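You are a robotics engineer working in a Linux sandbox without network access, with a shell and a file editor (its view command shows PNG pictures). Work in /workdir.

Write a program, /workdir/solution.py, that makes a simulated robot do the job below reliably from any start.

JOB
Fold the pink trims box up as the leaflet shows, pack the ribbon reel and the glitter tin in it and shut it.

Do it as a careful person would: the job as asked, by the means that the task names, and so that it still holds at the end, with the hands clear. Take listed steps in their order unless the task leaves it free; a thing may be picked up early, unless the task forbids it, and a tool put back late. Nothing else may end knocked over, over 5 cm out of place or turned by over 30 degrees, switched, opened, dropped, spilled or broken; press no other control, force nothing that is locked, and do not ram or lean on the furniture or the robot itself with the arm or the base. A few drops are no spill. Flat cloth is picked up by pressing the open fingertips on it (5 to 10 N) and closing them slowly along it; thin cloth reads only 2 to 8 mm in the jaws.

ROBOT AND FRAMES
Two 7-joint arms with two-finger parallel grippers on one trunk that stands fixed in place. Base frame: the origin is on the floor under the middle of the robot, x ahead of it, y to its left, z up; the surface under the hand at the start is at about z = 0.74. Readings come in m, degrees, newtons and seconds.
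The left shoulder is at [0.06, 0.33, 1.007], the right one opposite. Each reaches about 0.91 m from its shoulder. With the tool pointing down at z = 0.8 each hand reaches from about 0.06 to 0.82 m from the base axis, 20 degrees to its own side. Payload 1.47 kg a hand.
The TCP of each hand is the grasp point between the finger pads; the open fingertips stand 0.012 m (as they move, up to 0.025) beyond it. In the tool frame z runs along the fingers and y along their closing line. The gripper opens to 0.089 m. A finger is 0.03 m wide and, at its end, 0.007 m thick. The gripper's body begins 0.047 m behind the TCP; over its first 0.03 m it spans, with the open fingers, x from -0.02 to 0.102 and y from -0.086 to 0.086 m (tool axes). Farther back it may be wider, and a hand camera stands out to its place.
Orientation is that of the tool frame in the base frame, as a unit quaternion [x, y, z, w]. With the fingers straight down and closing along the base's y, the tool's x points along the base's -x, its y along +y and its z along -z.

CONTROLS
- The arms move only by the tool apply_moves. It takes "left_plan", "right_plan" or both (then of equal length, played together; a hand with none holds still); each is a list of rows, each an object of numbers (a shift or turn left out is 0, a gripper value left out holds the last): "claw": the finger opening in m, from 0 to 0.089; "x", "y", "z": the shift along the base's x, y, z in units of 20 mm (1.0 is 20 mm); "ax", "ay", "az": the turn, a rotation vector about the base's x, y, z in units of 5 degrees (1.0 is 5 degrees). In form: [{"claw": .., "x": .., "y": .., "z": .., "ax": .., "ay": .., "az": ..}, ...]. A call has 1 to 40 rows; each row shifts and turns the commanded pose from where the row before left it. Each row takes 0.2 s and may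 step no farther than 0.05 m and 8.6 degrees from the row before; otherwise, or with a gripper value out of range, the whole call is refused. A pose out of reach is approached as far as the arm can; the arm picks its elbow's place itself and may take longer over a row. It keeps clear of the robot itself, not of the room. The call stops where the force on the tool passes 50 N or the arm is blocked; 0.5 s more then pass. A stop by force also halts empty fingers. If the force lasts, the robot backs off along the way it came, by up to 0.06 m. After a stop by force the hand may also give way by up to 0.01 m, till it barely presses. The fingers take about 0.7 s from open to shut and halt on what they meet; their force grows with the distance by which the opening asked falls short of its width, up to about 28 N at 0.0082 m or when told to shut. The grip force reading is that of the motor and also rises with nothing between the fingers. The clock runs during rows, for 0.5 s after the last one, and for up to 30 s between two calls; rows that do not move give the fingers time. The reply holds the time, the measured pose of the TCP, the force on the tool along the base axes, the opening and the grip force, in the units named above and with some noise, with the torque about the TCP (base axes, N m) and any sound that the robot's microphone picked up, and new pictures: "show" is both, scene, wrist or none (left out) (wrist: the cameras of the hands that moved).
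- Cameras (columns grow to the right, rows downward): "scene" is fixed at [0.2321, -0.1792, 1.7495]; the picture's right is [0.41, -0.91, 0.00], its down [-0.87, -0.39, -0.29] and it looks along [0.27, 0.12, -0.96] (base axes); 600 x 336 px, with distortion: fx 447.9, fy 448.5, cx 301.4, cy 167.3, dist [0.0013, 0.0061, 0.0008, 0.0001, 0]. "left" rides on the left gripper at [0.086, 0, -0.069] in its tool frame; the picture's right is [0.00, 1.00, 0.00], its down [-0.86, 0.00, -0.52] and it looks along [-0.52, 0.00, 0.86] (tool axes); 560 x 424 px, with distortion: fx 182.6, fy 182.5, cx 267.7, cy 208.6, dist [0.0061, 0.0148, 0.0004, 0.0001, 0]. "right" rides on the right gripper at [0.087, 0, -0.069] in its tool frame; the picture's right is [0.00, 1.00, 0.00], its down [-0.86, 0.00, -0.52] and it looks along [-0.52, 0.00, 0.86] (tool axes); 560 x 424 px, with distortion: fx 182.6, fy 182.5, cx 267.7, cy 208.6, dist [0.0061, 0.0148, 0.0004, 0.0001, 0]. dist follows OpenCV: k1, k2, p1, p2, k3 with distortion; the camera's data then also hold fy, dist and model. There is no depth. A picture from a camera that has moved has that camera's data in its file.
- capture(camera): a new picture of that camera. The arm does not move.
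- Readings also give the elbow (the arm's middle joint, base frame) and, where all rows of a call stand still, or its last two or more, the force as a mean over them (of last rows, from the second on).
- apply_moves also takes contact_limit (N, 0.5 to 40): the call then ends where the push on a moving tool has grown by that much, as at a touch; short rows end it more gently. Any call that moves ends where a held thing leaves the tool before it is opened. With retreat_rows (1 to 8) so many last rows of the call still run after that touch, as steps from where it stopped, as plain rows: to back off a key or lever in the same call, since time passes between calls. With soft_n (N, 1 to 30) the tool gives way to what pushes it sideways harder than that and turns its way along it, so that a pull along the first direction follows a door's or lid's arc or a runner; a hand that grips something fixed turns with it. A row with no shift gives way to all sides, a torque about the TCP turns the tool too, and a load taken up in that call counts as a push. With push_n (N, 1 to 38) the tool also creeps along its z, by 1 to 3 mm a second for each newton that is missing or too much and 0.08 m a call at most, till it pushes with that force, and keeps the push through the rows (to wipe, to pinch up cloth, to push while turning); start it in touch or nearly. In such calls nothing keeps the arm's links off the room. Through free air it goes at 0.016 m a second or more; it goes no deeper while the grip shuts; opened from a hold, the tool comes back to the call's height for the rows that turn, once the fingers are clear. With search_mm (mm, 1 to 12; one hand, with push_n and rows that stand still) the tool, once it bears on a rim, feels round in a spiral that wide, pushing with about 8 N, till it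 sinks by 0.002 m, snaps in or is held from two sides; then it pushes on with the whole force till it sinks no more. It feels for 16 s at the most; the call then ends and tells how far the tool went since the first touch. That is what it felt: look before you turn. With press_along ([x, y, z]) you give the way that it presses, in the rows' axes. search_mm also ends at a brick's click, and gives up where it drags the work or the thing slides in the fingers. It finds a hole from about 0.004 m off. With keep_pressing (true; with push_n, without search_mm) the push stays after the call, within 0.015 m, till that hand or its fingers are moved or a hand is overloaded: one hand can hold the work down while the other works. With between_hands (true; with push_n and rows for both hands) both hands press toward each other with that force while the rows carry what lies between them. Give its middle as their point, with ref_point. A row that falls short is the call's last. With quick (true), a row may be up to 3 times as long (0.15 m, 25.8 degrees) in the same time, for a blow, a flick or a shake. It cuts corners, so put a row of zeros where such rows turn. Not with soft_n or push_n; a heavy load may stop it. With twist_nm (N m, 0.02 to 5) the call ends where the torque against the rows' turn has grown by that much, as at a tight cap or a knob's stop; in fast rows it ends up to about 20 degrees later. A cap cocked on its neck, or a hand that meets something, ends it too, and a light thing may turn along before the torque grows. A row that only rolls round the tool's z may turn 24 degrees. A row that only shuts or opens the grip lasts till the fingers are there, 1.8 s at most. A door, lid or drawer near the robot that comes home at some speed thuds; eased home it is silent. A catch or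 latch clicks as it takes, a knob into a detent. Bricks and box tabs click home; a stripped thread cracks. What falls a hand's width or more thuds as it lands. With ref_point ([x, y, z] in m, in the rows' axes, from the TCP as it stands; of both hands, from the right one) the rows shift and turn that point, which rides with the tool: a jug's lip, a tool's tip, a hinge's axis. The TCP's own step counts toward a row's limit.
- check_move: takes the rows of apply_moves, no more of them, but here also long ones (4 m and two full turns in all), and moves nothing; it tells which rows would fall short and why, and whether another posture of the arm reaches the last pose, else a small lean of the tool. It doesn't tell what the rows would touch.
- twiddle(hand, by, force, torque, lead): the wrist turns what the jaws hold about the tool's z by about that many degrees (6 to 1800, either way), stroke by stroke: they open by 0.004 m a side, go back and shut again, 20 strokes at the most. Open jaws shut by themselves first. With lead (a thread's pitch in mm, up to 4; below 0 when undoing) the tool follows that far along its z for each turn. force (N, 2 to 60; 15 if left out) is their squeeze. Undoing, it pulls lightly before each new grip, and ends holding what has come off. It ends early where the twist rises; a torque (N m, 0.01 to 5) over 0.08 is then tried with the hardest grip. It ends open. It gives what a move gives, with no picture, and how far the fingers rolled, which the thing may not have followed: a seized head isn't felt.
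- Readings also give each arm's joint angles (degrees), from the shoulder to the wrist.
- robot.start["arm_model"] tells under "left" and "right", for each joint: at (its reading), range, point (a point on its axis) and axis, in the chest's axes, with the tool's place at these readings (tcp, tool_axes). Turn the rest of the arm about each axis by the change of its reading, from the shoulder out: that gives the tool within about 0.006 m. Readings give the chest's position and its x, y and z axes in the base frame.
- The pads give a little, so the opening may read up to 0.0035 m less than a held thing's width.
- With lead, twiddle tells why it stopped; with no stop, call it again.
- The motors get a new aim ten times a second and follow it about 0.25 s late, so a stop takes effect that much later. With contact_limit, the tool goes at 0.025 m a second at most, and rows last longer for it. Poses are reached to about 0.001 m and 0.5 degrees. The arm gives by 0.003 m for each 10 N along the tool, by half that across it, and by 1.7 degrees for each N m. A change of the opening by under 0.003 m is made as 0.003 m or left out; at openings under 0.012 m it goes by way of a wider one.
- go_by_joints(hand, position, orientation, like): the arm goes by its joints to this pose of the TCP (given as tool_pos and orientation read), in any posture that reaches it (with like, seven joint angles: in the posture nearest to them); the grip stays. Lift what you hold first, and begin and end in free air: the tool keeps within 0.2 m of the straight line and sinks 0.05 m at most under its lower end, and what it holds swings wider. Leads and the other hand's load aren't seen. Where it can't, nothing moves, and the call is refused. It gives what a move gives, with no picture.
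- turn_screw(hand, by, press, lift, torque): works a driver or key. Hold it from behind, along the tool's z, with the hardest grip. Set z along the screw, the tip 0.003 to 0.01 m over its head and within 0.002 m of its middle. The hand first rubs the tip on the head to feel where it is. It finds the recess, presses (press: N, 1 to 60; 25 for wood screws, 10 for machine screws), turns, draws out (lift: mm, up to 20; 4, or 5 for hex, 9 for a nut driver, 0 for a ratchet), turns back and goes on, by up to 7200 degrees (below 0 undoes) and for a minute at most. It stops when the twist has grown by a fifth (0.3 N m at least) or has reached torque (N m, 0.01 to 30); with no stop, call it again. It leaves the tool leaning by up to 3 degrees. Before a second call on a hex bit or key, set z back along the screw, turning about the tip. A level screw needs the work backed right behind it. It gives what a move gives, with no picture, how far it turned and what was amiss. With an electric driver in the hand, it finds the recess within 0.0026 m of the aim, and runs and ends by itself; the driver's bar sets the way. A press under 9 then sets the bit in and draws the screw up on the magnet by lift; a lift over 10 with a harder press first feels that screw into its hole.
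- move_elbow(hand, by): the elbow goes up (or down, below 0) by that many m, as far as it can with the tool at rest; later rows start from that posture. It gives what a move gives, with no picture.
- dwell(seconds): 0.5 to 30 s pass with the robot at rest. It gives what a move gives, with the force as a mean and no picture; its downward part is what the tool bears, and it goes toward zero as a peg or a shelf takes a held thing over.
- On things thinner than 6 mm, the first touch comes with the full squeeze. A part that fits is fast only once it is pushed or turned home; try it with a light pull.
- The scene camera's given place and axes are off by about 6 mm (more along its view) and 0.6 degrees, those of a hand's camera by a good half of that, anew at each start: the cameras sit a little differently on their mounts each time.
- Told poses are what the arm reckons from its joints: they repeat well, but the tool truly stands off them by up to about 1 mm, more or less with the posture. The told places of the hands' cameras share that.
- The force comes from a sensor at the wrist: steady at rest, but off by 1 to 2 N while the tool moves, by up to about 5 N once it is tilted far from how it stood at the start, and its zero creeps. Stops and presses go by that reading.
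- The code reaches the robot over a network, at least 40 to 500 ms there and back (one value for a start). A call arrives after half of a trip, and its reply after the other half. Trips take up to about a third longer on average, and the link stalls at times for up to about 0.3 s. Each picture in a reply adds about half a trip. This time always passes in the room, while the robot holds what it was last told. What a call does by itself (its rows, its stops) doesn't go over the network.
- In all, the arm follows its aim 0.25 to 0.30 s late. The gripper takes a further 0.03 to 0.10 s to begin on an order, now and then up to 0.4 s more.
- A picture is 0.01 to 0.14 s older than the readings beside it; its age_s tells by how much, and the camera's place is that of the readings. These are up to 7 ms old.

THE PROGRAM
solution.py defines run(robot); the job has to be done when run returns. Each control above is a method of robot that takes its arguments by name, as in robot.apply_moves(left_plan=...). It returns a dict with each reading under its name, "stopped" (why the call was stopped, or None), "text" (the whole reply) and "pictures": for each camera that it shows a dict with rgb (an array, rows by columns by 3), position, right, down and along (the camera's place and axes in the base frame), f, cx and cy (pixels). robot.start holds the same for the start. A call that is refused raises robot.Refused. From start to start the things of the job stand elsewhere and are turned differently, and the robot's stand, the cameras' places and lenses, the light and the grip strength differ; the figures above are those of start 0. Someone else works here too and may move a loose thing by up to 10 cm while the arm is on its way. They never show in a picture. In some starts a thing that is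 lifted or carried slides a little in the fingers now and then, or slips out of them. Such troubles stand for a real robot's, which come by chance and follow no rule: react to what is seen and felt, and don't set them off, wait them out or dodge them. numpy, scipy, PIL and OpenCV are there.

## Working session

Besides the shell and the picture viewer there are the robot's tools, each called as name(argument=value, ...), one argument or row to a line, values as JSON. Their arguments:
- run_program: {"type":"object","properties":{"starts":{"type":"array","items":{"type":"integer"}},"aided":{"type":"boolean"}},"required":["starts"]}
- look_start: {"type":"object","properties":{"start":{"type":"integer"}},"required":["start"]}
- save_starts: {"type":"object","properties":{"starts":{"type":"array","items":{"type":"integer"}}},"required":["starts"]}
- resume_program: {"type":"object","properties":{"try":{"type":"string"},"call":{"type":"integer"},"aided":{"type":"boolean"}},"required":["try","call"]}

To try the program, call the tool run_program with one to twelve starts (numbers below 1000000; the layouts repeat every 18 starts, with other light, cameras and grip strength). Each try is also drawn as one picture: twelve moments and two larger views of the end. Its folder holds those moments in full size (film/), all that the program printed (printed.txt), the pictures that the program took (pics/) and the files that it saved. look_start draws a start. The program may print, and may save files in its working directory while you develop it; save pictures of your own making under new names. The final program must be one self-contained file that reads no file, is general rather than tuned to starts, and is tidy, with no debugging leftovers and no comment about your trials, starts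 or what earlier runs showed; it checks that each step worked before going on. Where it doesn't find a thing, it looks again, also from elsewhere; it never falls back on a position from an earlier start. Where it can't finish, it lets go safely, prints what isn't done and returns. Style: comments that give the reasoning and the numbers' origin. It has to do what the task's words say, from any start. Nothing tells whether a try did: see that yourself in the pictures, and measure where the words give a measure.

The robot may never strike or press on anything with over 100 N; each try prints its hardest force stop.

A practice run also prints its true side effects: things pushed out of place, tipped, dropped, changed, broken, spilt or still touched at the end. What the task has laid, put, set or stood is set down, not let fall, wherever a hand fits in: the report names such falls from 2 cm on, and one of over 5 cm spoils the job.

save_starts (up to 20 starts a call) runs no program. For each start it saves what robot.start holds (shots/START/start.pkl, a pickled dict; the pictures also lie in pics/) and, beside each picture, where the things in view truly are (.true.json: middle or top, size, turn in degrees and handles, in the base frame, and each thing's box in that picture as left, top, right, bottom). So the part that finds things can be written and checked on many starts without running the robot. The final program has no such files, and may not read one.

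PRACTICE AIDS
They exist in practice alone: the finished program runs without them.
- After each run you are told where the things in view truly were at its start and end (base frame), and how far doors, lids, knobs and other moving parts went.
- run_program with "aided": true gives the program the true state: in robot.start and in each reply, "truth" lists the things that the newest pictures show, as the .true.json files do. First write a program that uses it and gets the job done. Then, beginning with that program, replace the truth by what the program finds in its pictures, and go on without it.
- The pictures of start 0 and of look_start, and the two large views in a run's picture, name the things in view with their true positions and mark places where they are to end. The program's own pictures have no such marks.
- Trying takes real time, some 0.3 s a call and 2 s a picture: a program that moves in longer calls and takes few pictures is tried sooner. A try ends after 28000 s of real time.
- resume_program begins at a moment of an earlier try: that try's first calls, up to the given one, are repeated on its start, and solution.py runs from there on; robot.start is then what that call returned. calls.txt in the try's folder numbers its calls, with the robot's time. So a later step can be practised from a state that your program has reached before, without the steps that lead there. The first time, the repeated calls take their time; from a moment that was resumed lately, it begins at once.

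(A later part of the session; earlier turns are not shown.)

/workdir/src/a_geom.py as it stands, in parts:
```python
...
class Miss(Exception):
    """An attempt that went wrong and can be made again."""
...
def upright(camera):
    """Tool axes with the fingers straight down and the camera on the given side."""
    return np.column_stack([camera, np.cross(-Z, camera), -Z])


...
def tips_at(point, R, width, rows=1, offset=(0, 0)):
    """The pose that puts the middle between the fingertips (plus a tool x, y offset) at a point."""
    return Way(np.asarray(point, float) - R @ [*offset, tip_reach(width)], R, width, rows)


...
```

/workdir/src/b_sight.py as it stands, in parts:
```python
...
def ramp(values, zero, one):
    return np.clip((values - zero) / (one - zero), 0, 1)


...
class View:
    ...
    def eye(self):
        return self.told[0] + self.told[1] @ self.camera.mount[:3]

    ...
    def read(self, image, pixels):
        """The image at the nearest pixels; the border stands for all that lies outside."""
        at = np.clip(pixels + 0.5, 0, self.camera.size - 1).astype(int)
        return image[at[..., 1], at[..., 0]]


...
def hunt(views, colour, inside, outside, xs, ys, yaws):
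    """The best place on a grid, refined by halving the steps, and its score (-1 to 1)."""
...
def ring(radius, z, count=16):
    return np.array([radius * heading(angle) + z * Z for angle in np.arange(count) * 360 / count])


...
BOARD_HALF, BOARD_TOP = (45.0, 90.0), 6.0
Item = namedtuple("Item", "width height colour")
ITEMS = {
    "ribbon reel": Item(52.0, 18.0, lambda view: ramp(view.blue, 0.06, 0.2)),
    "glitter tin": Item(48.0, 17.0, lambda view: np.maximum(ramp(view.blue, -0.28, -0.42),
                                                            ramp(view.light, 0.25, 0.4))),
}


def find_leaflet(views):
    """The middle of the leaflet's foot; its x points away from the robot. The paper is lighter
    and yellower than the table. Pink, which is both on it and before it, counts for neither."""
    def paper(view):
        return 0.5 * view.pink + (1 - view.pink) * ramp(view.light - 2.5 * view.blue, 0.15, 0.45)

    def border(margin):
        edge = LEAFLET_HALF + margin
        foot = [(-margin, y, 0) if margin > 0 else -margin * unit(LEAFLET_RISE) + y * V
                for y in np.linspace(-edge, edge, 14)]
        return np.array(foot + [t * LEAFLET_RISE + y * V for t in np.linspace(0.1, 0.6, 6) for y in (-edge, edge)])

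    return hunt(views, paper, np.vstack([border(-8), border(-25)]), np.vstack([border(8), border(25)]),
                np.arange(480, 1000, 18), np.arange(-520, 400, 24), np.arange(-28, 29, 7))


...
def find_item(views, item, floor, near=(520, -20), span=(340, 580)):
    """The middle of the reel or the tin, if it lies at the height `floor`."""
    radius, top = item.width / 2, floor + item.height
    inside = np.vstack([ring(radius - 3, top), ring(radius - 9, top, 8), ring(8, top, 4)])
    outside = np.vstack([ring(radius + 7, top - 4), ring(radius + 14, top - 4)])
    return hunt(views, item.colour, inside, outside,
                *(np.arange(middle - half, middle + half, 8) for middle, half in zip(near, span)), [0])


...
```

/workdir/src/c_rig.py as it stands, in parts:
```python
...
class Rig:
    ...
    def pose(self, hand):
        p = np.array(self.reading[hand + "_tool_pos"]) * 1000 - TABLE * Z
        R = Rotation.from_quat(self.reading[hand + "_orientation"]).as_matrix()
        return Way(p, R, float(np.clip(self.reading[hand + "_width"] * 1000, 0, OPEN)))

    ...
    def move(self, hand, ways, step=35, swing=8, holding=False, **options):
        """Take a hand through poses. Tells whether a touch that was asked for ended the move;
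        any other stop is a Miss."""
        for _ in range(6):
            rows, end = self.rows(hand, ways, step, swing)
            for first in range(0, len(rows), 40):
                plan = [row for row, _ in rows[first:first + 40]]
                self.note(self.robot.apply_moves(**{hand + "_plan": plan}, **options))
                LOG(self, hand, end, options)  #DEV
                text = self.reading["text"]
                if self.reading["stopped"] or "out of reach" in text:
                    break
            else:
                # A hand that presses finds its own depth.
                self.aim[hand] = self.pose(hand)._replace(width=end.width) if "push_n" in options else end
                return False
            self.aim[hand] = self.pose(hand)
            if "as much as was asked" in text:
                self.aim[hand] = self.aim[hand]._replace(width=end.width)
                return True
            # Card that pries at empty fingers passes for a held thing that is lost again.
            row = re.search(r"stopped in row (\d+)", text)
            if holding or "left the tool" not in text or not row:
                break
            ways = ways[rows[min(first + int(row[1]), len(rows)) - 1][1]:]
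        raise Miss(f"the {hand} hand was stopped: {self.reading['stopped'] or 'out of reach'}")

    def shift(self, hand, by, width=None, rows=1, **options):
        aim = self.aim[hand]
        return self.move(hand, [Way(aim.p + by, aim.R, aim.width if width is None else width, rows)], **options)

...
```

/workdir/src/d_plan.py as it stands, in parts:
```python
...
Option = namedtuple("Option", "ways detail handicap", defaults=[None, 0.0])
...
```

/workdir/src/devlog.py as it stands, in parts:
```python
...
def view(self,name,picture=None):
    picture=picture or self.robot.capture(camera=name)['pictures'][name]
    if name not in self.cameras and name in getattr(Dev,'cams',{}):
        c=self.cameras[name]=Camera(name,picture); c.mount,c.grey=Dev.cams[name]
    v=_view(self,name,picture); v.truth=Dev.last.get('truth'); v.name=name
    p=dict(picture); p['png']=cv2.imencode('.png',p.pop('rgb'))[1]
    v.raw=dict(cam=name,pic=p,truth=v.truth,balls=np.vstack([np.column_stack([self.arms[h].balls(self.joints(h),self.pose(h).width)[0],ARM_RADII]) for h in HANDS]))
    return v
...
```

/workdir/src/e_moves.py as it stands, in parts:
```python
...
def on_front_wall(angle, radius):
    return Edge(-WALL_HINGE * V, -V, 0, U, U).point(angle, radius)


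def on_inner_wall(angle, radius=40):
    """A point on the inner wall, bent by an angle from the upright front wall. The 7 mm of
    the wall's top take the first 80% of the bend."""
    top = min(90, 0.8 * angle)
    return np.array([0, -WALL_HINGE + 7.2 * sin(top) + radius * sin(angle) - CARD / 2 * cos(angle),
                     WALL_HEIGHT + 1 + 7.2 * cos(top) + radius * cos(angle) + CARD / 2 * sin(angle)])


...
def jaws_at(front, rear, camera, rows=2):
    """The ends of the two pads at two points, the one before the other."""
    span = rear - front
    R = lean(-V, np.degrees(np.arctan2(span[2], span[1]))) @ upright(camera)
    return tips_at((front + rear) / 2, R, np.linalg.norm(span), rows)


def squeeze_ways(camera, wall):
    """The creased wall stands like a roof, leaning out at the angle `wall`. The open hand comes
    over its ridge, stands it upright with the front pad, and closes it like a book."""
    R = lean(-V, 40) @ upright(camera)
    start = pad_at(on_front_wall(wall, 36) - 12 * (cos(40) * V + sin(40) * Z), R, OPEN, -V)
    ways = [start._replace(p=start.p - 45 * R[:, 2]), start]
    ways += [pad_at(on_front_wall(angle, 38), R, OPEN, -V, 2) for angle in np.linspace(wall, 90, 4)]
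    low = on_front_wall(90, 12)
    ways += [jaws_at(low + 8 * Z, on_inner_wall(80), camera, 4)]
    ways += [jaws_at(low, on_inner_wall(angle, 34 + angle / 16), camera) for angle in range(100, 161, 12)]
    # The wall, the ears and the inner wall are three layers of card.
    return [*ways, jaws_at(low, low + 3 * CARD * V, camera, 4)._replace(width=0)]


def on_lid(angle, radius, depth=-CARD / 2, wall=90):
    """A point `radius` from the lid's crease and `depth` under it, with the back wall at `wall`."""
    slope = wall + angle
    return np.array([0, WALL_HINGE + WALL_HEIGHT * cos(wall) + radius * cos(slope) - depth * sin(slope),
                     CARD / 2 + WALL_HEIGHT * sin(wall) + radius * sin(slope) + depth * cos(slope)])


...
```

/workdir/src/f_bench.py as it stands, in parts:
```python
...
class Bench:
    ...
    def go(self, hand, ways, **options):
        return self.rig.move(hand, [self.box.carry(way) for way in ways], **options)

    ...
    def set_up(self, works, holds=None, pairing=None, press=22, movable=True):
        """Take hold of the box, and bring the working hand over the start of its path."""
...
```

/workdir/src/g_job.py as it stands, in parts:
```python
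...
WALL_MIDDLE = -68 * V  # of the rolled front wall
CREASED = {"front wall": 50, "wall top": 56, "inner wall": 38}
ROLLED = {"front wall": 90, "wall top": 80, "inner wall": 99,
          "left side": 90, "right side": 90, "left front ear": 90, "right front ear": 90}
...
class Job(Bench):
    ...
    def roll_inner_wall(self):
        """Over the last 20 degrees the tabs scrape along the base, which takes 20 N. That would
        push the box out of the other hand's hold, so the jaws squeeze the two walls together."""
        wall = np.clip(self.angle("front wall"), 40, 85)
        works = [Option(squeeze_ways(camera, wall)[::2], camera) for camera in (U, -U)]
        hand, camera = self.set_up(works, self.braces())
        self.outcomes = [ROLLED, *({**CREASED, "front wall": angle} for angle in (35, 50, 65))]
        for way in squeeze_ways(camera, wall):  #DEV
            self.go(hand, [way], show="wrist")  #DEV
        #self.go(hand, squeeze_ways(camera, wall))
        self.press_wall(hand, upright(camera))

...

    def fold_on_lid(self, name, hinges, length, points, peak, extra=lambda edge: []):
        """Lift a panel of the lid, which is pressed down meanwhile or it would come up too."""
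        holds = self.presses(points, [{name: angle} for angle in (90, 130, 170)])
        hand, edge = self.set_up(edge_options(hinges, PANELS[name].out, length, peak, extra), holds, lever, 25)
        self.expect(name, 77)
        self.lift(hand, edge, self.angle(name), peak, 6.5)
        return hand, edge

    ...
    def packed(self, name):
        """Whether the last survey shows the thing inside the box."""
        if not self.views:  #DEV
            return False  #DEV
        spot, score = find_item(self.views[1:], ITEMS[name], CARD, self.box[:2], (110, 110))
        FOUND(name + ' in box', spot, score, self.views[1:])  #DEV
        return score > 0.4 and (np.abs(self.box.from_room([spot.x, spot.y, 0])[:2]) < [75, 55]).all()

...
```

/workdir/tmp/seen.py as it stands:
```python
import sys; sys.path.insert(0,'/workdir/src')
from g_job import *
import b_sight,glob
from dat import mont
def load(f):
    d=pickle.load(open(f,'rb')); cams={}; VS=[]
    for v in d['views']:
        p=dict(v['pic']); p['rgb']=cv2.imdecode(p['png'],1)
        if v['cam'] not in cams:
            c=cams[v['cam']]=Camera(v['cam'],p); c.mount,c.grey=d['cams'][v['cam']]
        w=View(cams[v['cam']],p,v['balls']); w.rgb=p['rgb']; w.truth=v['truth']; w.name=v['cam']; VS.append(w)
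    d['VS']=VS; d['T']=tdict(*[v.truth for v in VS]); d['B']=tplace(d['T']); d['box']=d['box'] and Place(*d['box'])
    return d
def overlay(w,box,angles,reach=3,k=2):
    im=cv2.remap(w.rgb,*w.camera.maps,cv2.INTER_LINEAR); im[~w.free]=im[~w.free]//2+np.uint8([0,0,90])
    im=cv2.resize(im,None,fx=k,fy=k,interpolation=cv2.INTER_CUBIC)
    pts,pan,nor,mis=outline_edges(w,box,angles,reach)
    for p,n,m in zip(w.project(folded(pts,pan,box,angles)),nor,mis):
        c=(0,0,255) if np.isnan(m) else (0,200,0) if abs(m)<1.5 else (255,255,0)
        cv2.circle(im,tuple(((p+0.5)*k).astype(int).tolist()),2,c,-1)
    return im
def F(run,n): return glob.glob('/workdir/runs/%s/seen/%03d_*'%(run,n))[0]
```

```bash
cd /workdir; awk '/roll the inner wall over 0/,/fold up the right lid wing/' runs/056_start0/dev.txt | cut -c1-230 | sed 's/LBE=[0-9]* //; s/RBE=[0-9]* //' | head -90
```

```text
#214 ===== roll the inner wall over 0 real 368 sim 508
#214 plan left  score 33 spare 35 hold [-91.5   0.   26. ] z[  0. -34. -94.] x[  0.  94. -34.]
#215   r jump [-50 -37  -2 147  -1  70 -51]
#216   r tip[220.2 421.4 220.2] e[ 0.3 -0.  -0.2] F[ 0.3 -0.6  0. ] w56
#217   r jump [  4  22   2 103  24  52  93]
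#218 glance 542 -193 168.4 share 0.94/106 err[-0.6  0.6] 0.6
#219   r tip[-95.2  -0.   70.9] e[-0.7 -0.2 -0. ] F[ 0.2 -0.1  0.4] w56
#220   r tip[-94.8  -0.1  25.3] e[-0.3 -0.3 -0.6] F[ 0.3 -0.   0.1] w56
#221   r tip[-91.5  -0.3  25.1] e[ 0.1 -0.3 -0.7] F[0.3 0.3 0.3] w3
#222   l tip[ 348.8 -481.7  229.8] e[ 0.2 -0.2 -0.1] F[-0.6  0.3 -0.3] w89
#223   l jump [ 29  31   0  91  48  56 -11]
#224 glance 542 -193 168.3 share 0.84/113 err[-0.3  0. ] -0.0
#225   l tip[  -0.2 -101.2  167.9] e[-0.1  0.1 -0.2] F[-0.3  0.1 -0.2] w89
#226   l tip[  -0.1 -101.6   82.3] e[-0.1 -0.3  0.4] F[-0.4 -0.2 -0.1] w89 FW=48 IW=35 LFE=87 LS=90 RFE=80 RS=76 WT=55
#227   l tip[ -0.1 -72.2  48.2] e[-0.2  0.3  0.7] F[-0.2  0.1 -0.6] w89 FW=48 IW=35 LFE=87 LS=90 RFE=80 RS=76 WT=55
#228   l tip[  0.  -64.7  57.8] e[ 0.  -0.2  1.1] F[-0.5 -0.1 -0.7] w89 FW=50 IW=35 LFE=87 LS=90 RFE=80 RS=76 WT=55
#229   l tip[ -0.3 -57.7  62.8] e[-0.4 -0.6  0.3] F[-0.8 -1.  -1.2] w89 FW=61 IW=35 LFE=88 LS=90 RFE=80 RS=76 WT=55
#230   l tip[ -0.2 -49.2  67.1] e[-0.2 -0.8  0.6] F[-0.3 -1.8 -1.4] w89 FW=74 IW=33 LFE=89 LS=90 RFE=88 RS=75 WT=52
#231   l tip[ -0.5 -39.9  69.2] e[-0.4 -0.9  1.1] F[-0.1 -3.2 -1.5] w89 FW=86 IW=32 LFE=89 LS=90 RFE=103 RS=76 WT=48
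#232   l tip[ -1.6 -49.8  47.5] e[-1.4 -0.5  3.9] F[-0.2 -2.3  3.1] w64 FW=87 IW=37 LFE=89 LS=90 RFE=100 RS=78 WT=44
#233   l tip[ -1.8 -47.3  39.1] e[-1.7  1.3  7. ] F[-0.2 -2.1  1.1] w61 FW=90 IW=43 LFE=90 LS=90 RFE=107 RS=82 WT=48 :: stopped in row 2 (left hand): the held thing left the tool; the commanded pose is now the measur
#234   l tip[ -1.9 -47.2  37.1] e[-1.6  1.5  5. ] F[-0.4 -0.1  6.5] w62 FW=90 IW=44 LFE=90 LS=90 RFE=107 RS=83 WT=50
#235   l tip[ -2.1 -47.9  38.4] e[-1.9  1.2 11. ] F[ 0.4 -0.4  2.2] w56 FW=90 IW=48 LFE=90 LS=90 RFE=107 RS=85 WT=50 :: stopped in row 2 (left hand): the held thing left the tool; the commanded pose is now the measur
#236   l tip[ -2.6 -48.   35.9] e[-2.4  1.1  8.6] F[ 0.2 -0.8  2. ] w56 FW=90 IW=48 LFE=90 LS=90 RFE=106 RS=86 WT=54 :: stopped in row 2 (left hand): the held thing left the tool; the commanded pose is now the measur
#237   l tip[ -0.1 -49.3  26. ] e[ 0.   0.3 -0.9] F[-1.4 -0.8  1.2] w55 FW=84 IW=46 LFE=89 LS=90 RFE=89 RS=88 WT=71
#238   l tip[  0.7 -50.2  21.5] e[ 0.8  0.7 -1.2] F[ 0.1 -1.3  0.7] w48 FW=86 IW=52 LFE=89 LS=90 RFE=89 RS=89 WT=76
#239   l tip[  0.5 -52.7  18.5] e[ 0.5  0.9 -0.6] F[ 1.  -1.1  1.9] w40 FW=87 IW=55 LFE=90 LS=90 RFE=89 RS=89 WT=82
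#240   l tip[  0.5 -56.4  15.3] e[ 0.4  0.4 -0.6] F[ 0.2 -0.8  1. ] w33 FW=88 IW=60 LFE=90 LS=90 RFE=90 RS=89 WT=88
#241   l tip[  0.6 -60.4  12.8] e[ 0.6  0.1 -0.6] F[-0.7 -0.5  0.3] w24 FW=89 IW=66 LFE=90 LS=90 RFE=90 RS=90 WT=94 :: stopped in row 2 (left hand): the held thing left the tool; the commanded pose is now the measure
#242   l tip[ -0.2 -60.9  12.8] e[-0.2 -0.5 -0.6] F[-0.1 -0.4 -0.3] w24 FW=89 IW=66 LFE=90 LS=90 RFE=90 RS=90 WT=95
#243   l tip[ -0.  -66.5  14.4] e[0.  1.7 1.1] F[0.1 3.3 1. ] w18 FW=89 IW=92 LFE=90 LS=90 RFE=90 RS=88 WT=77
#244   l tip[ -0.1 -66.7  14.4] e[-0.   1.5  1.1] F[0.  3.2 0.9] w17 FW=89 IW=93 LFE=90 LS=90 RFE=90 RS=88 WT=76
#245   l tip[ -0.4 -68.7  26.1] e[-0.3 -0.3  0.1] F[-0.3  0.3 -0.7] w88
#245 MISS the inner wall did not come home
#246   l tip[ -0.  -68.9 134.8] e[ 0.1 -0.4  0.2] F[-0.4  0.  -0.7] w88
#247   l jump [ -4 -49   0 153   0  76  -4]
#248   r tip[-91.2   2.   26.3] e[ 0.4  1.5 -0.7] F[ 0.  -0.1 -0.1] w46
#249   r tip[-91.5   1.8 136.1] e[ 0.1  1.3 -0.3] F[0.2 0.1 0.2] w46
#250   r jump [-50 -36  -2 147  -1  70 -51]
#252   r tip[219.7 421.  229.3] e[-0.4 -0.3 -0.6] F[ 0.3 -0.5 -0.1] w89
#253   r jump [  7   1   4 115   0  64  26]
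#254 survey 541 -196 168.7 share 0.96/458 err[-0.7  0.4] 0.2 | FW=48/52 WT=60/55 IW=41/49 RS=78/78 RBE=88/88 RFE=81/80 LS=78/77 LBE=90/89 LFE=81/81 | best 50/56/38:1326 65/56/38:1131 35/56/38:1125
#254 ===== roll the inner wall over 1 real 440 sim 581
#254 plan left  score 31 spare 35 hold [-91.5   0.   26. ] z[  0. -34. -94.] x[  0.  94. -34.]
#255   r jump [-50 -37  -2 147  -1  70 -51]
#256   r tip[223.6 416.5 220.1] e[-0.2  0.1 -0.3] F[ 0.2 -0.3  0.2] w56
#257   r jump [  3  22   2 103  24  51  91]
#258 glance 541 -196 169.0 share 0.92/102 err[-0.9  0.7] 0.5
#259   r tip[-94.6  -0.2  71.9] e[-0.1 -0.3  0.9] F[ 0.5 -0.2  0.2] w56
#260   r tip[-94.9  -0.1  26.3] e[-0.4 -0.1  0.3] F[ 0.4 -0.1  0.1] w56
#261   r tip[-92.2  -0.6  26.4] e[-0.7 -0.4  0.5] F[0.4 0.1 0.6] w3
#262   l jump [ 29  31   0  92  48  54 -10]
#263 glance 540 -196 168.8 share 0.94/99 err[-0.4  0.1] -0.1
#264   l tip[  -0.2 -101.4  163. ] e[-0.2 -0.6  0.8] F[-0.   0.2 -0.7] w88
#265   l tip[   0.  -101.5   82.6] e[ 0.1 -0.8  0.4] F[-0.3  0.1 -0.4] w88 FW=50 IW=49 LFE=87 LS=90 RFE=80 RS=77 WT=55
#266   l tip[ -0.2 -72.2  48.3] e[-0.1 -0.4  0.5] F[-0.3  0.1 -0.3] w88 FW=50 IW=49 LFE=87 LS=90 RFE=80 RS=77 WT=55
#267   l tip[ -0.4 -64.3  56. ] e[-0.4 -0.2 -1. ] F[-0.2  0.3 -0.4] w88 FW=50 IW=49 LFE=87 LS=90 RFE=80 RS=77 WT=55
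#268   l tip[ -0.1 -56.7  62.2] e[ 0.  -0.1 -0.6] F[ 0.1 -0.9 -1.2] w89 FW=61 IW=47 LFE=88 LS=90 RFE=84 RS=77 WT=51
#269   l tip[ -0.3 -48.7  66.5] e[-0.4 -0.7 -0.1] F[ 0.2 -1.7 -1.3] w89 FW=74 IW=45 LFE=89 LS=90 RFE=95 RS=77 WT=48
#270   l tip[ -0.5 -40.5  68. ] e[-0.5 -1.6 -0. ] F[ 0.4 -3.1 -1.8] w89 FW=85 IW=44 LFE=89 LS=90 RFE=107 RS=78 WT=46
#271   l tip[ -0.7 -50.1  45.1] e[-0.6 -0.5  1.4] F[-0.4 -2.3  1.5] w66 FW=83 IW=45 LFE=89 LS=90 RFE=90 RS=80 WT=43
#272   l tip[ -0.8 -47.5  36.4] e[-0.8  1.1  4.6] F[-0.8 -0.9  4.7] w61 FW=90 IW=59 LFE=90 LS=90 RFE=99 RS=82 WT=38
#273   l tip[ -1.2 -48.8  33.7] e[-1.3  0.3  6.5] F[-0.2 -2.  -0.5] w55 FW=88 IW=64 LFE=90 LS=90 RFE=96 RS=84 WT=45 :: stopped in row 2 (left hand): the held thing left the tool; the commanded pose is now the measure
#274   l tip[ -1.5 -49.   28.8] e[-1.6  0.3  2. ] F[-0.5 -2.   1.9] w54 FW=85 IW=61 LFE=89 LS=90 RFE=89 RS=85 WT=55
#275   l tip[  0.1 -50.4  22.9] e[0.  0.4 0.2] F[-0.  -0.9  1.3] w48 FW=87 IW=66 LFE=89 LS=90 RFE=89 RS=86 WT=62
#276   l tip[ -0.6 -52.8  19.8] e[-0.7  0.6  0.6] F[-0.2 -1.3 -0.1] w40 FW=87 IW=70 LFE=90 LS=90 RFE=89 RS=87 WT=67
#277   l tip[ -0.2 -56.1  16.7] e[-0.2  0.6  0.8] F[ 0.2 -1.3  0.6] w33 FW=88 IW=78 LFE=90 LS=90 RFE=89 RS=87 WT=70
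#278   l tip[ -0.  -60.5  14.3] e[0.1 0.  0.9] F[-0.2 -1.2  1.1] w24 FW=89 IW=84 LFE=90 LS=90 RFE=90 RS=88 WT=77
#279   l tip[ -0.5 -68.4  14.8] e[-0.4  0.1  1.3] F[-1.4  0.   0.9] w10 FW=90 IW=109 LFE=90 LS=90 RFE=90 RS=88 WT=71
#280   l tip[ -0.8 -68.6  14.7] e[-0.6 -0.   1.2] F[-0.3 -0.5  3.1] w9 FW=90 IW=108 LFE=90 LS=90 RFE=90 RS=88 WT=72
#281   l tip[ -0.4 -67.2  64.6] e[-0.4  0.9  0.6] F[ 0.1  0.4 -0.4] w0 FW=90 IW=102 LFE=90 LS=90 RFE=90 RS=89 WT=77
#282   l tip[ -1.  -66.3  56.2] e[-0.9 -0.3 14.2] F[-0.6 -0.1  1. ] w0 FW=90 IW=97 LFE=90 LS=90 RFE=90 RS=89 WT=82 :: heard: click, click stopped in row 1 (left hand): TOUCH
#283   l tip[ -0.9 -66.2 134.5] e[ 0.2  0.  -0.1] F[-0.5  0.3 -0.2] w0
#284   l jump [ -5 -49   0 154   0  76  -5]
#285   r tip[-91.9   1.7  27.5] e[-0.4  1.4  0.4] F[ 0.2 -0.2  0.1] w46
#286   r tip[-92.    1.2 135. ] e[-0.6  1.  -0.3] F[0.6 0.2 0.2] w46
#287   r jump [-50 -37  -2 147  -1  70 -51]
#289   r tip[223.8 416.  229.7] e[-0.2 -0.2 -0.2] F[ 0.4 -0.7  0.3] w89
#290   r jump [  4   1   6 115   0  64  25]
#291 survey 541 -198 169.3 share 0.95/373 err[-0.6  0.4] 0.1 | FW=87/90 WT=80/82 IW=99/97 RS=89/89 RBE=88/88 RFE=90/? LS=90/90 LBE=89/89 LFE=90/90 | best 90/80/99/90/90/90/90:0 65/56/38:-1098 50/56/38:-1344
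#291 ===== fold up the right lid wing 0 real 508 sim 653
```

```bash
cd /workdir; nproc; python - <<'EOF'
import re
p='src/e_moves.py'; s=open(p).read()
old=s[s.index('    low = on_front_wall(90, 12)'):s.index('def on_lid(')]
new='''    ways += [jaws_at(on_front_wall(90, 20), on_inner_wall(80), camera, 4)]
    ways += [jaws_at(on_front_wall(90, low), on_inner_wall(angle, 46), camera)
             for angle, low in ((100, 13), (112, 11), (124, 8), (136, 5))]
    return [*ways, astride(camera, 35)]


def astride(camera, width, rows=2):
    """The jaws round the foot of the rolled wall, 2.5 mm above the base; the front pad stays at
    the wall, whose three layers (wall, ears, inner wall) stop them."""
    front = on_front_wall(90, CARD + 1)
    return jaws_at(front, front + max(width, 3 * CARD) * V, camera, rows)._replace(width=width)


'''
s=s.replace(old,new); open(p,'w').write(s)

p='src/g_job.py'; s=open(p).read()
old=s[s.index('        for way in squeeze_ways(camera, wall):  #DEV'):s.index('    def fold_on_lid(')]
new='''        self.go(hand, squeeze_ways(camera, wall), show="wrist")
        self.squeeze_home(hand, camera)

    def squeeze_home(self, hand, camera):
        """Squeeze the walls together, afresh if friction stalls them. Then go up and press on
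        the wall's top; the tabs click home at about 8 N."""
        for _ in range(4):
            self.go(hand, [astride(camera, 27), astride(camera, 0, 4)])
            self.rig.shift(hand, 0, 0, rows=6, show="wrist")
            if self.rig.pose(hand).width < 3 * CARD + 4:
                break
            self.go(hand, [astride(camera, 35, 4)])
        else:
            raise Miss("the inner wall did not come home")
        R = upright(camera)
        self.go(hand, [tips_at(WALL_MIDDLE + z * Z, R, width, 3) for z, width in ((8, 30), (80, 30), (80, 0), (64, 0))], show="wrist")
        self.go(hand, [tips_at(WALL_MIDDLE + 2 * V + 42 * Z, R, 0)], contact_limit=14, show="wrist")

    def seat_tabs(self):
        """Only for tabs that did not click when the wall was rolled over."""
        def over(camera):
            return tips_at(WALL_MIDDLE + 10 * Z, upright(camera), 44)

        hand, camera = self.set_up([Option([over(camera)], camera) for camera in (U, -U)])
        self.outcomes = [ROLLED, CREASED]
        if self.go(hand, [over(camera)], contact_limit=5):
            raise Miss("the fingers met the wall on their way down")
        self.squeeze_home(hand, camera)

'''
s=s.replace(old,new)
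s=s.replace("self.box[:2], (110, 110))","self.box[:2], (75, 75))")
open(p,'w').write(s)
p='src/c_rig.py'; s=open(p).read()
s=s.replace("for _ in range(6):\n            rows, end","for _ in range(12):\n            rows, end"); open(p,'w').write(s)
EOF
ls runs/056_start0/seen | tail -20; grep -E "found|MISS" runs/056_start0/dev.txt | tail -20; cat tmp/col.py | head -40
```

```text
2
349_glance.pkl
367_survey.pkl
371_glance.pkl
378_glance.pkl
394_ribbon_reel_in_box.pkl
394_survey.pkl
397_ribbon_reel.pkl
401_ribbon_reel.pkl
406_glance.pkl
415_glitter_tin_in_box.pkl
415_ribbon_reel_in_box.pkl
415_survey.pkl
418_glitter_tin.pkl
422_glitter_tin.pkl
427_glitter_tin_in_box.pkl
427_survey.pkl
430_glitter_tin.pkl
434_glitter_tin.pkl
438_glitter_tin_in_box.pkl
438_survey.pkl
#245 MISS the inner wall did not come home
#394 found ribbon reel in box [405.9 -97.2   0. ] 0.02 err [ -37.1 -242.2] true z 15 tilt 0
#397 found board [476.8 116.9  48.6] 1.00 err [-0.2  0.9] true z 3 tilt 0
#397 found ribbon reel [442.9 144.8   0. ] 0.80 err [-0.1 -0.2] true z 15 tilt 0
#401 found ribbon reel [446.9 145.9   0. ] 0.79 err [3.9 0.9] true z 15 tilt 0
#415 found ribbon reel in box [451.  -61.3   0. ] 0.84 err [0.  0.7] true z 12 tilt 0
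#415 found glitter tin in box [526.3  53.7   0. ] 0.36 err [ 14.3 -33.3] true z 14 tilt 0
#418 found board [475.9 116.5  49.6] 1.00 err [-1.1  0.5] true z 3 tilt 0
#418 found glitter tin [509.8  88.5   0. ] 0.92 err [-2.2  1.5] true z 14 tilt 0
#422 found glitter tin [511.2  88.2   0. ] 0.45 err [-0.8  1.2] true z 14 tilt 0
#422 MISS the glitter tin is not where it was
#427 found glitter tin in box [526.2  53.8   0. ] 0.40 err [ 14.2 -33.2] true z 14 tilt 0
#430 found board [476.2 116.5  49.5] 1.00 err [-0.8  0.5] true z 3 tilt 0
#430 found glitter tin [510.5  88.8   0. ] 0.97 err [-1.5  1.8] true z 14 tilt 0
#434 found glitter tin [512.5  86.3   0. ] 0.42 err [ 0.5 -0.7] true z 14 tilt 0
#434 MISS the glitter tin is not where it was
#438 found glitter tin in box [526.4  53.8   0. ] 0.40 err [ 14.4 -33.2] true z 14 tilt 0
from dat import *
from vis import project
np.set_printoptions(precision=2,suppress=True,linewidth=200)
def samp(p,P):
    uv=project(p,(np.array(P)+[0,0,740])/1000); h,w=p['rgb'].shape[:2]
    ok=(uv[:,0]>0)&(uv[:,0]<w-1)&(uv[:,1]>0)&(uv[:,1]<(h-1 if h<400 else 235))
    uv=uv[ok].round().astype(int); return p['rgb'][uv[:,1],uv[:,0]].astype(float)
for n in LAY:
    d=views(n); T=tdict(*[v['truth'] for v in d['views']]); B=tplace(T)
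    seen=set()
    for v in d['views']:
        if v['cam'] in seen: continue
        seen.add(v['cam']); p=v['pic']
        pk=np.median(samp(p,B.to_room([(u,w,3) for u in range(-80,81,10) for w in range(-170,290,10)])),0)
        tb=np.median(samp(p,B.to_room([(u,w,0) for u in (-160,-155,155,160) for w in range(-170,290,10)])),0)
        o='%d %s tb%s '%(n,v['cam'][0],tb.astype(int))
        def rel(c): l=np.log((c+4)/(tb+4)); return '(%.2f %.2f|%.2f)'%(l[0]-l[1],l[2]-l[1],l[1])
        o+='pink'+rel(pk)
        if v['cam']=='scene':
            bd=samp(p,qplace(T['ribbon board']).to_room([(u,w,6) for u in (-36,36) for w in range(-80,81,10)])); o+=' board'+rel(np.median(bd,0))
            for nm,r in (('ribbon reel',18),('glitter tin',22),('glitter tin',12)):
                s=samp(p,qplace(T[nm]).to_room([r*heading(a)+23*Z for a in range(0,360,15)])); o+=' '+nm[-3:]+rel(np.median(s,0))
        print(o)
```

```bash
cd /workdir; python - <<'EOF'
p='src/b_sight.py'; s=open(p).read()
old=s[s.index('Item = namedtuple("Item"'):s.index('def find_leaflet')]
new='''Item = namedtuple("Item", "width height colour")


def purple(view):
    return ramp(view.blue, 0.06, 0.2)


def tinny(view):
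    """A gold rim (blue -0.55, where wood has -0.3) round a label that is cream or glares white."""
    pale = np.maximum(ramp(view.blue, -0.03, -0.09), ramp(view.light, 0.2, 0.35))
    return np.maximum(ramp(view.blue, -0.34, -0.46), pale * ramp(view.red, 0.15, 0.09))


ITEMS = {"ribbon reel": Item(52.0, 18.0, purple), "glitter tin": Item(48.0, 17.0, tinny)}


'''
s=s.replace(old,new); open(p,'w').write(s)
EOF
cat > tmp/items.py <<'EOF'
from seen import *
import sys
for f in sorted(sum([glob.glob('/workdir/runs/%s/seen/*_%s*'%(r,k)) for r in sys.argv[1:] for k in('glitter','ribbon')],[])):
    d=load(f); name=d['what'].replace('_in_box','').replace('_',' '); inbox='in_box' in d['what']
    q=[q for n,q in d['T'].items() if n==name]; c=np.array(q[0]['centre'])*1000-[0,0,740] if q else None
    VS=d['VS'][-1:]
    if inbox: spot,sc=find_item(VS,ITEMS[name],CARD,d['box'][:2],(75,75))
    elif VS[0].eye()[2]<230 and c is not None: spot,sc=find_item(VS,ITEMS[name],BOARD_TOP,c[:2],(40,40))
    else: spot,sc=find_item(VS,ITEMS[name],BOARD_TOP)
    print(f.split('/')[3],f.split('/')[-1][:-4],'eye %.0f'%VS[0].eye()[2],'%.2f'%sc,c is not None and np.array(spot[:2])-c[:2])
EOF
cd tmp; python items.py 056_start0
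```

```text
056_start0 394_ribbon_reel_in_box eye 308 0.02 [ -27.1 -234.9]
056_start0 397_ribbon_reel eye 268 0.80 [-0.1 -0.2]
056_start0 401_ribbon_reel eye 203 0.79 [4.3 1.1]
056_start0 415_glitter_tin_in_box eye 308 0.01 [ -97.1 -210.1]
056_start0 415_ribbon_reel_in_box eye 308 0.84 [0.  0.7]
056_start0 418_glitter_tin eye 268 0.86 [-2.1  3.6]
056_start0 422_glitter_tin eye 204 0.92 [2.9 3. ]
056_start0 427_glitter_tin_in_box eye 309 0.02 [  30.6 -218.9]
056_start0 430_glitter_tin eye 267 0.83 [-1.7  3. ]
056_start0 434_glitter_tin eye 195 0.93 [2.5 2.5]
056_start0 438_glitter_tin_in_box eye 308 0.06 [  52.1 -204.1]
```

```bash
cd /workdir; python - <<'EOF'
p='src/b_sight.py'; s=open(p).read()
old=s[s.index('    radius, top = item.width / 2, floor + item.height'):s.index('    return hunt(views, item.colour')]
new='''    radius, top = item.width / 2, floor + item.height
    inside = np.vstack([ring(radius - 3, top), ring(radius - 3, floor + 2), ring(radius - 12, top, 8)])
    outside = np.vstack([ring(radius + margin, floor + item.height / 2) for margin in (8, 14)])
'''
s=s.replace(old,new); open(p,'w').write(s)
EOF
cd tmp; python items.py 056_start0; cat > ../solution.py <<'EOF'
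import sys; sys.path.insert(0,'/workdir/src')
from g_job import *
Dev.tries=2
Dev.resume=('056_start0',415)
EOF
```

```text
056_start0 394_ribbon_reel_in_box eye 308 0.01 [ -27.  -197.5]
056_start0 397_ribbon_reel eye 268 0.79 [-7.8  1.8]
056_start0 401_ribbon_reel eye 203 0.78 [-8.5  1.2]
056_start0 415_glitter_tin_in_box eye 308 0.07 [  52.4 -200.4]
056_start0 415_ribbon_reel_in_box eye 308 0.77 [-6.6  3.2]
056_start0 418_glitter_tin eye 268 0.86 [-3.3  3.5]
056_start0 422_glitter_tin eye 204 0.90 [-1.   3.2]
056_start0 427_glitter_tin_in_box eye 309 0.06 [  53.2 -193.4]
056_start0 430_glitter_tin eye 267 0.84 [-2.4  2.2]
056_start0 434_glitter_tin eye 195 0.90 [-0.7 -0.8]
056_start0 438_glitter_tin_in_box eye 308 0.08 [  52.  -204.5]
```

```bash
cd /workdir; python - <<'EOF'
p='src/b_sight.py'; s=open(p).read()
s=s.replace("inside = np.vstack([ring(radius - 3, top), ring(radius - 3, floor + 2), ring(radius - 12, top, 8)])","inside = np.vstack([ring(radius - 3, top), ring(radius - 9, top, 8), ring(8, top, 4)])")
open(p,'w').write(s)
EOF
cd tmp; python items.py 056_start0
```

```text
056_start0 394_ribbon_reel_in_box eye 308 0.02 [ -28.3 -239.7]
056_start0 397_ribbon_reel eye 268 0.80 [-0.1 -0.2]
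056_start0 401_ribbon_reel eye 203 0.78 [-1.8  1.2]
056_start0 415_glitter_tin_in_box eye 308 0.06 [  52.1 -199.2]
056_start0 415_ribbon_reel_in_box eye 308 0.84 [0.  0.7]
056_start0 418_glitter_tin eye 268 0.87 [-3.2  3.2]
056_start0 422_glitter_tin eye 204 0.91 [1.6 0.6]
056_start0 427_glitter_tin_in_box eye 309 0.05 [  52.5 -197. ]
056_start0 430_glitter_tin eye 267 0.84 [-2.5  2.4]
056_start0 434_glitter_tin eye 195 0.90 [-2.   1.3]
056_start0 438_glitter_tin_in_box eye 308 0.07 [  52.2 -204. ]
```

resume_program(
  try="056_start0",
  call=415,
  aided=true,
)

```text
start 0: the program ran to its end; ended at 1151 s after 77 calls; force stops 1, the hardest at 50 N; side effects: none; picture: runs/057_start0/film.png
truly, at the start (base frame, m): pink trims box middle [0.537, -0.191, 0.741], turned 168.0 degrees; ribbon reel middle [0.443, 0.145, 0.755], turned -130.0 degrees; pink trims box inside top [0.536, -0.193, 0.743], turned 168.0 degrees; glitter tin middle [0.512, 0.087, 0.754], turned -130.0 degrees; pink trims box left lid wing middle [0.6, -0.404, 0.741], turned to 0.0 degrees (shut 90.0, open 0.0); pink trims box lid middle [0.496, -0.378, 0.741], turned to 0.0 degrees (shut 90.0, open 0.0); pink trims box back wall middle [0.516, -0.287, 0.741], turned to -0.0 degrees (shut 90.0, open 0.0); pink trims box left back ear middle [0.631, -0.312, 0.741], turned to 0.0 degrees (shut 90.0, open 0.0); pink trims box lid flap middle [0.477, -0.465, 0.741], turned to 0.0 degrees (shut 90.0, open 0.0); pink trims box right lid wing middle [0.391, -0.359, 0.741], turned to 0.0 degrees (shut 90.0, open 0.0); pink trims box left side middle [0.652, -0.217, 0.741], turned to -0.0 degrees (shut 90.0, open 0.0); ribbon board middle [0.477, 0.116, 0.743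], turned -130.0 degrees; pink trims box right back ear middle [0.4, -0.262, 0.741], turned to 0.0 degrees (shut 90.0, open 0.0); pink trims box right side middle [0.421, -0.166, 0.741], turned to -0.0 degrees (shut 90.0, open 0.0); trims box leaflet middle [0.807, -0.179, 0.873], turned -92.0 degrees; pink trims box right front ear middle [0.442, -0.071, 0.741], turned to -0.0 degrees (shut 90.0, open 0.0)
truly, at the end (base frame, m): pink trims box middle [0.489, -0.044, 0.741], turned -179.0 degrees; ribbon board middle [0.477, 0.121, 0.743], turned -129.0 degrees; pink trims box wall top middle [0.488, 0.024, 0.795], turned to 82.5 degrees (shut 90.0, open 0.0); pink trims box front wall middle [0.488, 0.027, 0.768], turned to 89.5 degrees (shut 90.0, open 0.0); pink trims box inner wall middle [0.488, 0.02, 0.769], turned to 96.6 degrees (shut 90.0, open 0.0)
truly, parts that move: pink trims box left lid wing turns from 90 (shut) to 0 (open) degrees: 0 at the start, 0 to 172 on the way, 98.9 at the end; pink trims box lid turns from 90 (shut) to 0 (open) degrees: 0 at the start, -0.1 to 93.4 on the way, 93.4 at the end; pink trims box back wall turns from 90 (shut) to 0 (open) degrees: -0 at the start, -0.4 to 90.5 on the way, 87.7 at the end; pink trims box left back ear turns from 90 (shut) to 0 (open) degrees: 0 at the start, 0 to 90.1 on the way, 89.5 at the end; pink trims box lid flap turns from 90 (shut) to 0 (open) degrees: 0 at the start, 0 to 130.4 on the way, 86.4 at the end; pink trims box right lid wing turns from 90 (shut) to 0 (open) degrees: 0 at the start, 0 to 172 on the way, 98.7 at the end; pink trims box left side turns from 90 (shut) to 0 (open) degrees: -0 at the start, -0 to 90.3 on the way, 89.6 at the end; pink trims box right back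 ear turns from 90 (shut) to 0 (open) degrees: 0 at the start, 0 to 90 on the way, 89.5 at the end
While trying to shut the lid: the right hand was stopped: stopped in row 3 (right hand): the force on the tool passed its limit at 50 N (the readings are from after the stop); the commanded pose is now the measured one.
The box is folded, packed and shut.
```

```bash
cd /workdir; cat runs/057_start0/dev.txt | grep -v jump | cut -c1-260 | sed 's/LBE=[0-9]* //; s/RBE=[0-9]* //' | tail -62
```

```text
#415 ===== pack the glitter tin 0 real 378 sim 920
#418 found board [475.8 116.4  49.8] 1.00 err [-1.2  0.4] true z 3 tilt 0
#418 found glitter tin [509.2  89.6   0. ] 0.76 err [-2.8  2.6] true z 14 tilt 0
#418 plan left  score 35 spare 35
#420   l tip[ 198.5 -406.   224.2] e[-0.2  0.3  0.3] F[-0.4  0.5 -0.3] w72
#422 found glitter tin [513.7  86.4   0. ] 0.88 err [ 1.7 -0.6] true z 14 tilt 0
#423   l tip[ -19.4 -147.1   43.8] e[ 0.6 -0.4 -0. ] F[-0.4  0.5 -0.8] w72
#424   l tip[ -20.2 -146.5   14.1] e[-0.1  0.2  0.3] F[-0.3  0.5 -0.4] w72
#425   l tip[ -20.2 -146.5    9.4] e[-0.1  0.2  0.4] F[ 0.1  0.6 -0.4] w48
#426   l tip[-35.9   1.6  78.2] e[ 0.1 -0.4 -0. ] F[-0.3  0.6 -0.8] w48
#427 glance 492 -60 178.6 share 0.89/151 err[-0.2 -1.5] -0.2
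#428   l tip[-37.    1.6  22.3] e[-0.9 -0.4  0.3] F[-0.6  0.4 -0.3] w48
#429   l tip[-36.5   1.1   6.3] e[-0.4 -0.9  6.5] F[0.1 0.5 0.3] w48 :: stopped in row 1 (left hand): TOUCH
#430   l tip[-36.5   1.1   8.5] e[0. 0. 0.] F[-0.4  0.9 -0.4] w60
#431   l tip[-36.2   1.9 109.3] e[0.3 0.8 0.4] F[-0.2  0.7 -0.5] w60
#434   l tip[ 199.1 -405.8  229.8] e[-0.1  0.2 -0.1] F[-0.   0.6 -0.3] w89
#436 survey 491 -60 179.0 share 0.96/375 err[ 0.7 -1.3] 0.2 | FW=89/90 WT=80/82 IW=99/97 LF=76/77 RS=90/89 RLW=99/99 RBE=90/88 RFE=90/90 LS=90/89 LLW=98/? LBE=89/89 LFE=89/90
#436 found glitter tin in box [528. -61.   0.] 0.74 err [3. 2.] true z 11 tilt 0
#436 ===== shut the lid 0 real 408 sim 960
#436 plan right hinge[ 0.  71.5] along[-1.  0.] cam[-1.  0.] score 27 spare 35 hold [ 91.5 -18.   32. ] z[  0.  69. -72.] x[  0. -72. -69.]
#438   l tip[ 198.5 -406.4  217.9] e[0.  0.  0.1] F[-0.4  0.8 -0.4] w36
#440 glance 492 -61 179.0 share 0.75/153 err[-0.  -0.2] 0.2
#441   l tip[ 93.3 -17.6  77.4] e[-1.2  0.5  0.4] F[-0.2  0.6 -0.2] w36
#442   l tip[ 94.  -17.8  32.2] e[-0.4  0.3  0.2] F[-0.1  0.1 -0.3] w36
#443   l tip[ 91.2 -17.5  32.5] e[-0.2  0.3  0.7] F[-0.1  0.3 -0.3] w3
#445 glance 491 -62 179.0 share 0.81/176 err[-0.1  1.2] 0.1
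#446   r tip[ -3.7 222.2 116.9] e[-0.1  0.1 -0.3] F[-0.1 -0.5  0.2] w89
#447   r tip[ -4.4 225.3  52.8] e[-0.8  0.  36.2] F[1.8 0.6 4. ] w89 :: stopped in row 3 (right hand): the force on the tool passed its limit at 50 N (the readings are from after the stop); the commanded pose is now the measured one
#447 MISS the right hand was stopped: stopped in row 3 (right hand): the force on the tool passed its limit at 50 N (the readings are from after the stop); the commanded pose is now the measured one
#448   r tip[ -3.8 224.9 262.3] e[ 0.7 -0.4 -0.4] F[ 0.3 -0.4  0.1] w89
#450   l tip[ 91.4 -18.7  33.2] e[-0.1  0.3  0.5] F[ 0.2  0.5 -0.2] w46
#451   l tip[ 91.5 -19.2 272.3] e[-0.  -0.1  0.6] F[ 0.2  0.6 -0.5] w46
#454   l tip[ 197.7 -406.7  230.2] e[-0.9  0.2  0.3] F[-0.3  0.8 -0.6] w89
#456 survey 490 -60 179.4 share 0.87/387 err[ 1.2 -0.9] 0.4 | FW=88/90 WT=80/82 IW=99/97 LF=75/76 RS=91/90 RLW=99/99 RBE=90/88 RFE=90/? LS=88/89 LLW=98/99 LBE=89/89 LFE=89/90 | best 0/0/77:3855 12/0/77:3594 12/18/77:3330
#456 ===== shut the lid 1 real 446 sim 998
#456 plan right hinge[ 0.  71.5] along[-1.  0.] cam[-1.  0.] score 17 spare 35 hold [ 91.5 -18.   32. ] z[  0.  62. -79.] x[  0. -79. -62.]
#458   l tip[ 193.9 -407.7  217.9] e[-0.4 -0.3  0.2] F[-0.2  0.8 -0.5] w36
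#460 glance 491 -60 179.2 share 0.76/148 err[ 0.5 -0.5] 0.1
#461   l tip[ 93.9 -18.2  77.5] e[-0.6 -0.2  0.5] F[ 0.1  0.6 -0.5] w36
#462   l tip[ 94.1 -17.8  32. ] e[-0.4  0.2 -0. ] F[-0.1  0.8 -0.4] w36
#463   l tip[ 91.6 -17.6  31.8] e[ 0.1  0.3 -0. ] F[-0.3  1.1 -0.2] w3
#465 glance 491 -60 179.4 share 0.82/177 err[-0.6  1.2] 0.1
#466   r tip[ -4.2 222.2 117. ] e[-0.4  0.1 -0.2] F[-0.1 -0.1  0. ] w89
#467   r tip[ -8.6 225.1  21. ] e[-4.5  0.2  6.9] F[-1.4 -2.2 14.3] w83
#468   r tip[ -8.6 220.   13.7] e[-4.5 -2.8  7.3] F[-0.6 -5.1 15.7] w82
#469   r tip[ -4.1 215.6   9.5] e[-0.5  2.4  0.2] F[-0.1  3.9  1.5] w89
#470   r tip[  0.1  30.  190.8] e[ 0.1  0.4 -0.1] F[ 0.5  1.  -0.1] w89
#471   r tip[ -2.2 -58.  128.8] e[-2.2  4.3  4. ] F[ 2.2  8.1 10.3] w89 BW=88 FW=90 IW=97 LFE=90 LLW=99 LS=89 lid=48 LF=72 RLW=99 RS=90 WT=82
#472   l tip[ 89.6 -22.3  31.1] e[-1.6 -5.2 -0.9] F[ 1.  -1.9 -2.1] w24
#473   l tip[ 93.1 -62.1  85.4] e[0.2 0.6 0.3] F[-0.4  0.8 -0.2] w24
#474   l tip[  93.3 -182.4  125.1] e[ 0.4  0.3 -0. ] F[-0.2  0.6 -0.8] w24
#477 lid 493 -51 181.1 share 0.74/130 err[-1.6 -0.1] 0.6 | FW=88/90 WT=80/82 IW=99/97 BW=89/90 lid=47/46 LF=61/63 RS=89/90 RLW=99/99 RBE=89/90 RFE=90/? LS=90/89 LLW=101/99 LBE=89/? LFE=90/90
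#478   r tip[ -1.  -43.4 102.2] e[-1.   0.2  5.4] F[ 1.   1.6 10.3] w62 BW=90 FW=90 IW=97 LFE=90 LLW=99 LS=89 lid=55 LF=78 RLW=99 RS=90 WT=82
#479   r tip[  0.3 -41.8  73.8] e[0.5 0.1 0.5] F[ 0.4 -0.5  1. ] w36 BW=90 FW=90 IW=97 LFE=90 LLW=99 LS=89 lid=74 LF=107 RLW=99 RS=90 WT=82
#480   r tip[  0.1 -70.3  71.3] e[ 0.1  0.3 -0.3] F[ 0.5 -0.1  0.9] w89 BW=90 FW=90 IW=97 LFE=90 LLW=99 LS=89 lid=75 LF=98 RLW=99 RS=90 WT=82
#481   r tip[ -0.6 -80.3  32.5] e[-0.5  0.5  0.8] F[ 0.7 -0.3  3. ] w89 BW=90 FW=90 IW=97 LFE=90 LLW=99 LS=90 lid=92 LF=88 RLW=99 RS=90 WT=82
#485   r tip[ -0.1 -78.9  56.8] e[-0.1 -0.  -0.1] F[ 0.1 -0.9 -0.1] w89 BW=88 FW=90 IW=97 LFE=90 LLW=99 LS=90 lid=93 LF=86 RLW=99 RS=90 WT=82
#486   r tip[ -0.  -78.6 276. ] e[-0.   0.3 -0.1] F[ 0.4 -0.7 -0.3] w89
#489   l tip[ 184.8 -404.7  229.9] e[-0.3 -0.2 -0. ] F[-0.5  0.5 -0.6] w89
#491 survey 490 -47 180.9 share 0.93/345 err[-0.9  2.6] -0.0 | FW=85/90 WT=80/82 IW=99/97 BW=88/88 lid=89/93 LF=90/86 RS=90/90 RLW=90/99 RBE=87/? RFE=90/? LS=91/90 LLW=90/99 LBE=87/90 LFE=90/90 | best 88/90/90/90/90/90/90:0 85/84/90/90/90/90/90:-72 82/80/90/90
#492 ===== end real 580 sim 1151
```

View /workdir/runs/057_start0/film.png

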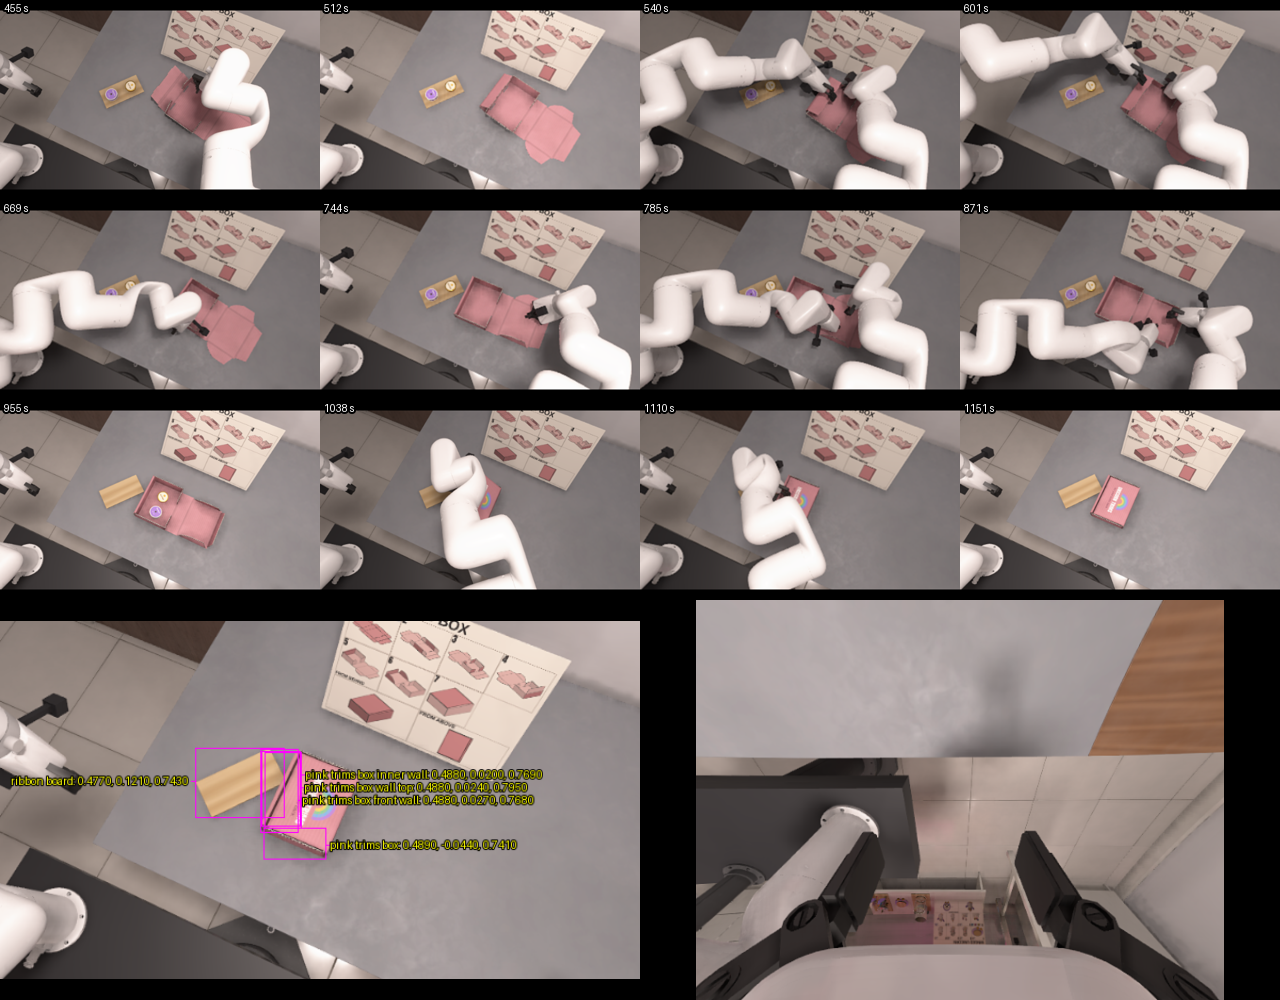

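```bash
cd /workdir; ls old; grep -n -i "lid" runs/052_start*/solution.py | head -30; sed -n 1,60p runs/052_start*/solution.py | cut -c1-220
```

```text
e_ops_v2.py
src_v1
src_v2
import sys,os,json; sys.path.insert(0,'/workdir/src')
from e_ops import *
def run(robot):
    j=Job(robot,314,out=('right',))
    h='right'; R=j.box.R.T@j.rig.pose(h).R; c=U*np.sign(R[0,0])
    Dev.loud=True
    for a in (93,94,96,98): j.go(h,[press_way(c,a,25,OPEN,112)],show='wrist')
    j.go(h,[press_way(c,92,25,OPEN,112)],show='wrist')
    for t in (2,8,20,30):
        r=robot.dwell(seconds=t); print(t,r['right_wrist_force'])
    for a in (90,88,86,84,82,80): 
        j.go(h,[press_way(c,a,25,OPEN,112)],show='wrist'); print(robot.dwell(seconds=1.5)['right_wrist_force'])
    j.rig.shift(h,80*Z,rows=3,show='wrist'); print(robot.dwell(seconds=1.5)['right_wrist_force'])
    robot.dwell(seconds=20); j.look()
```

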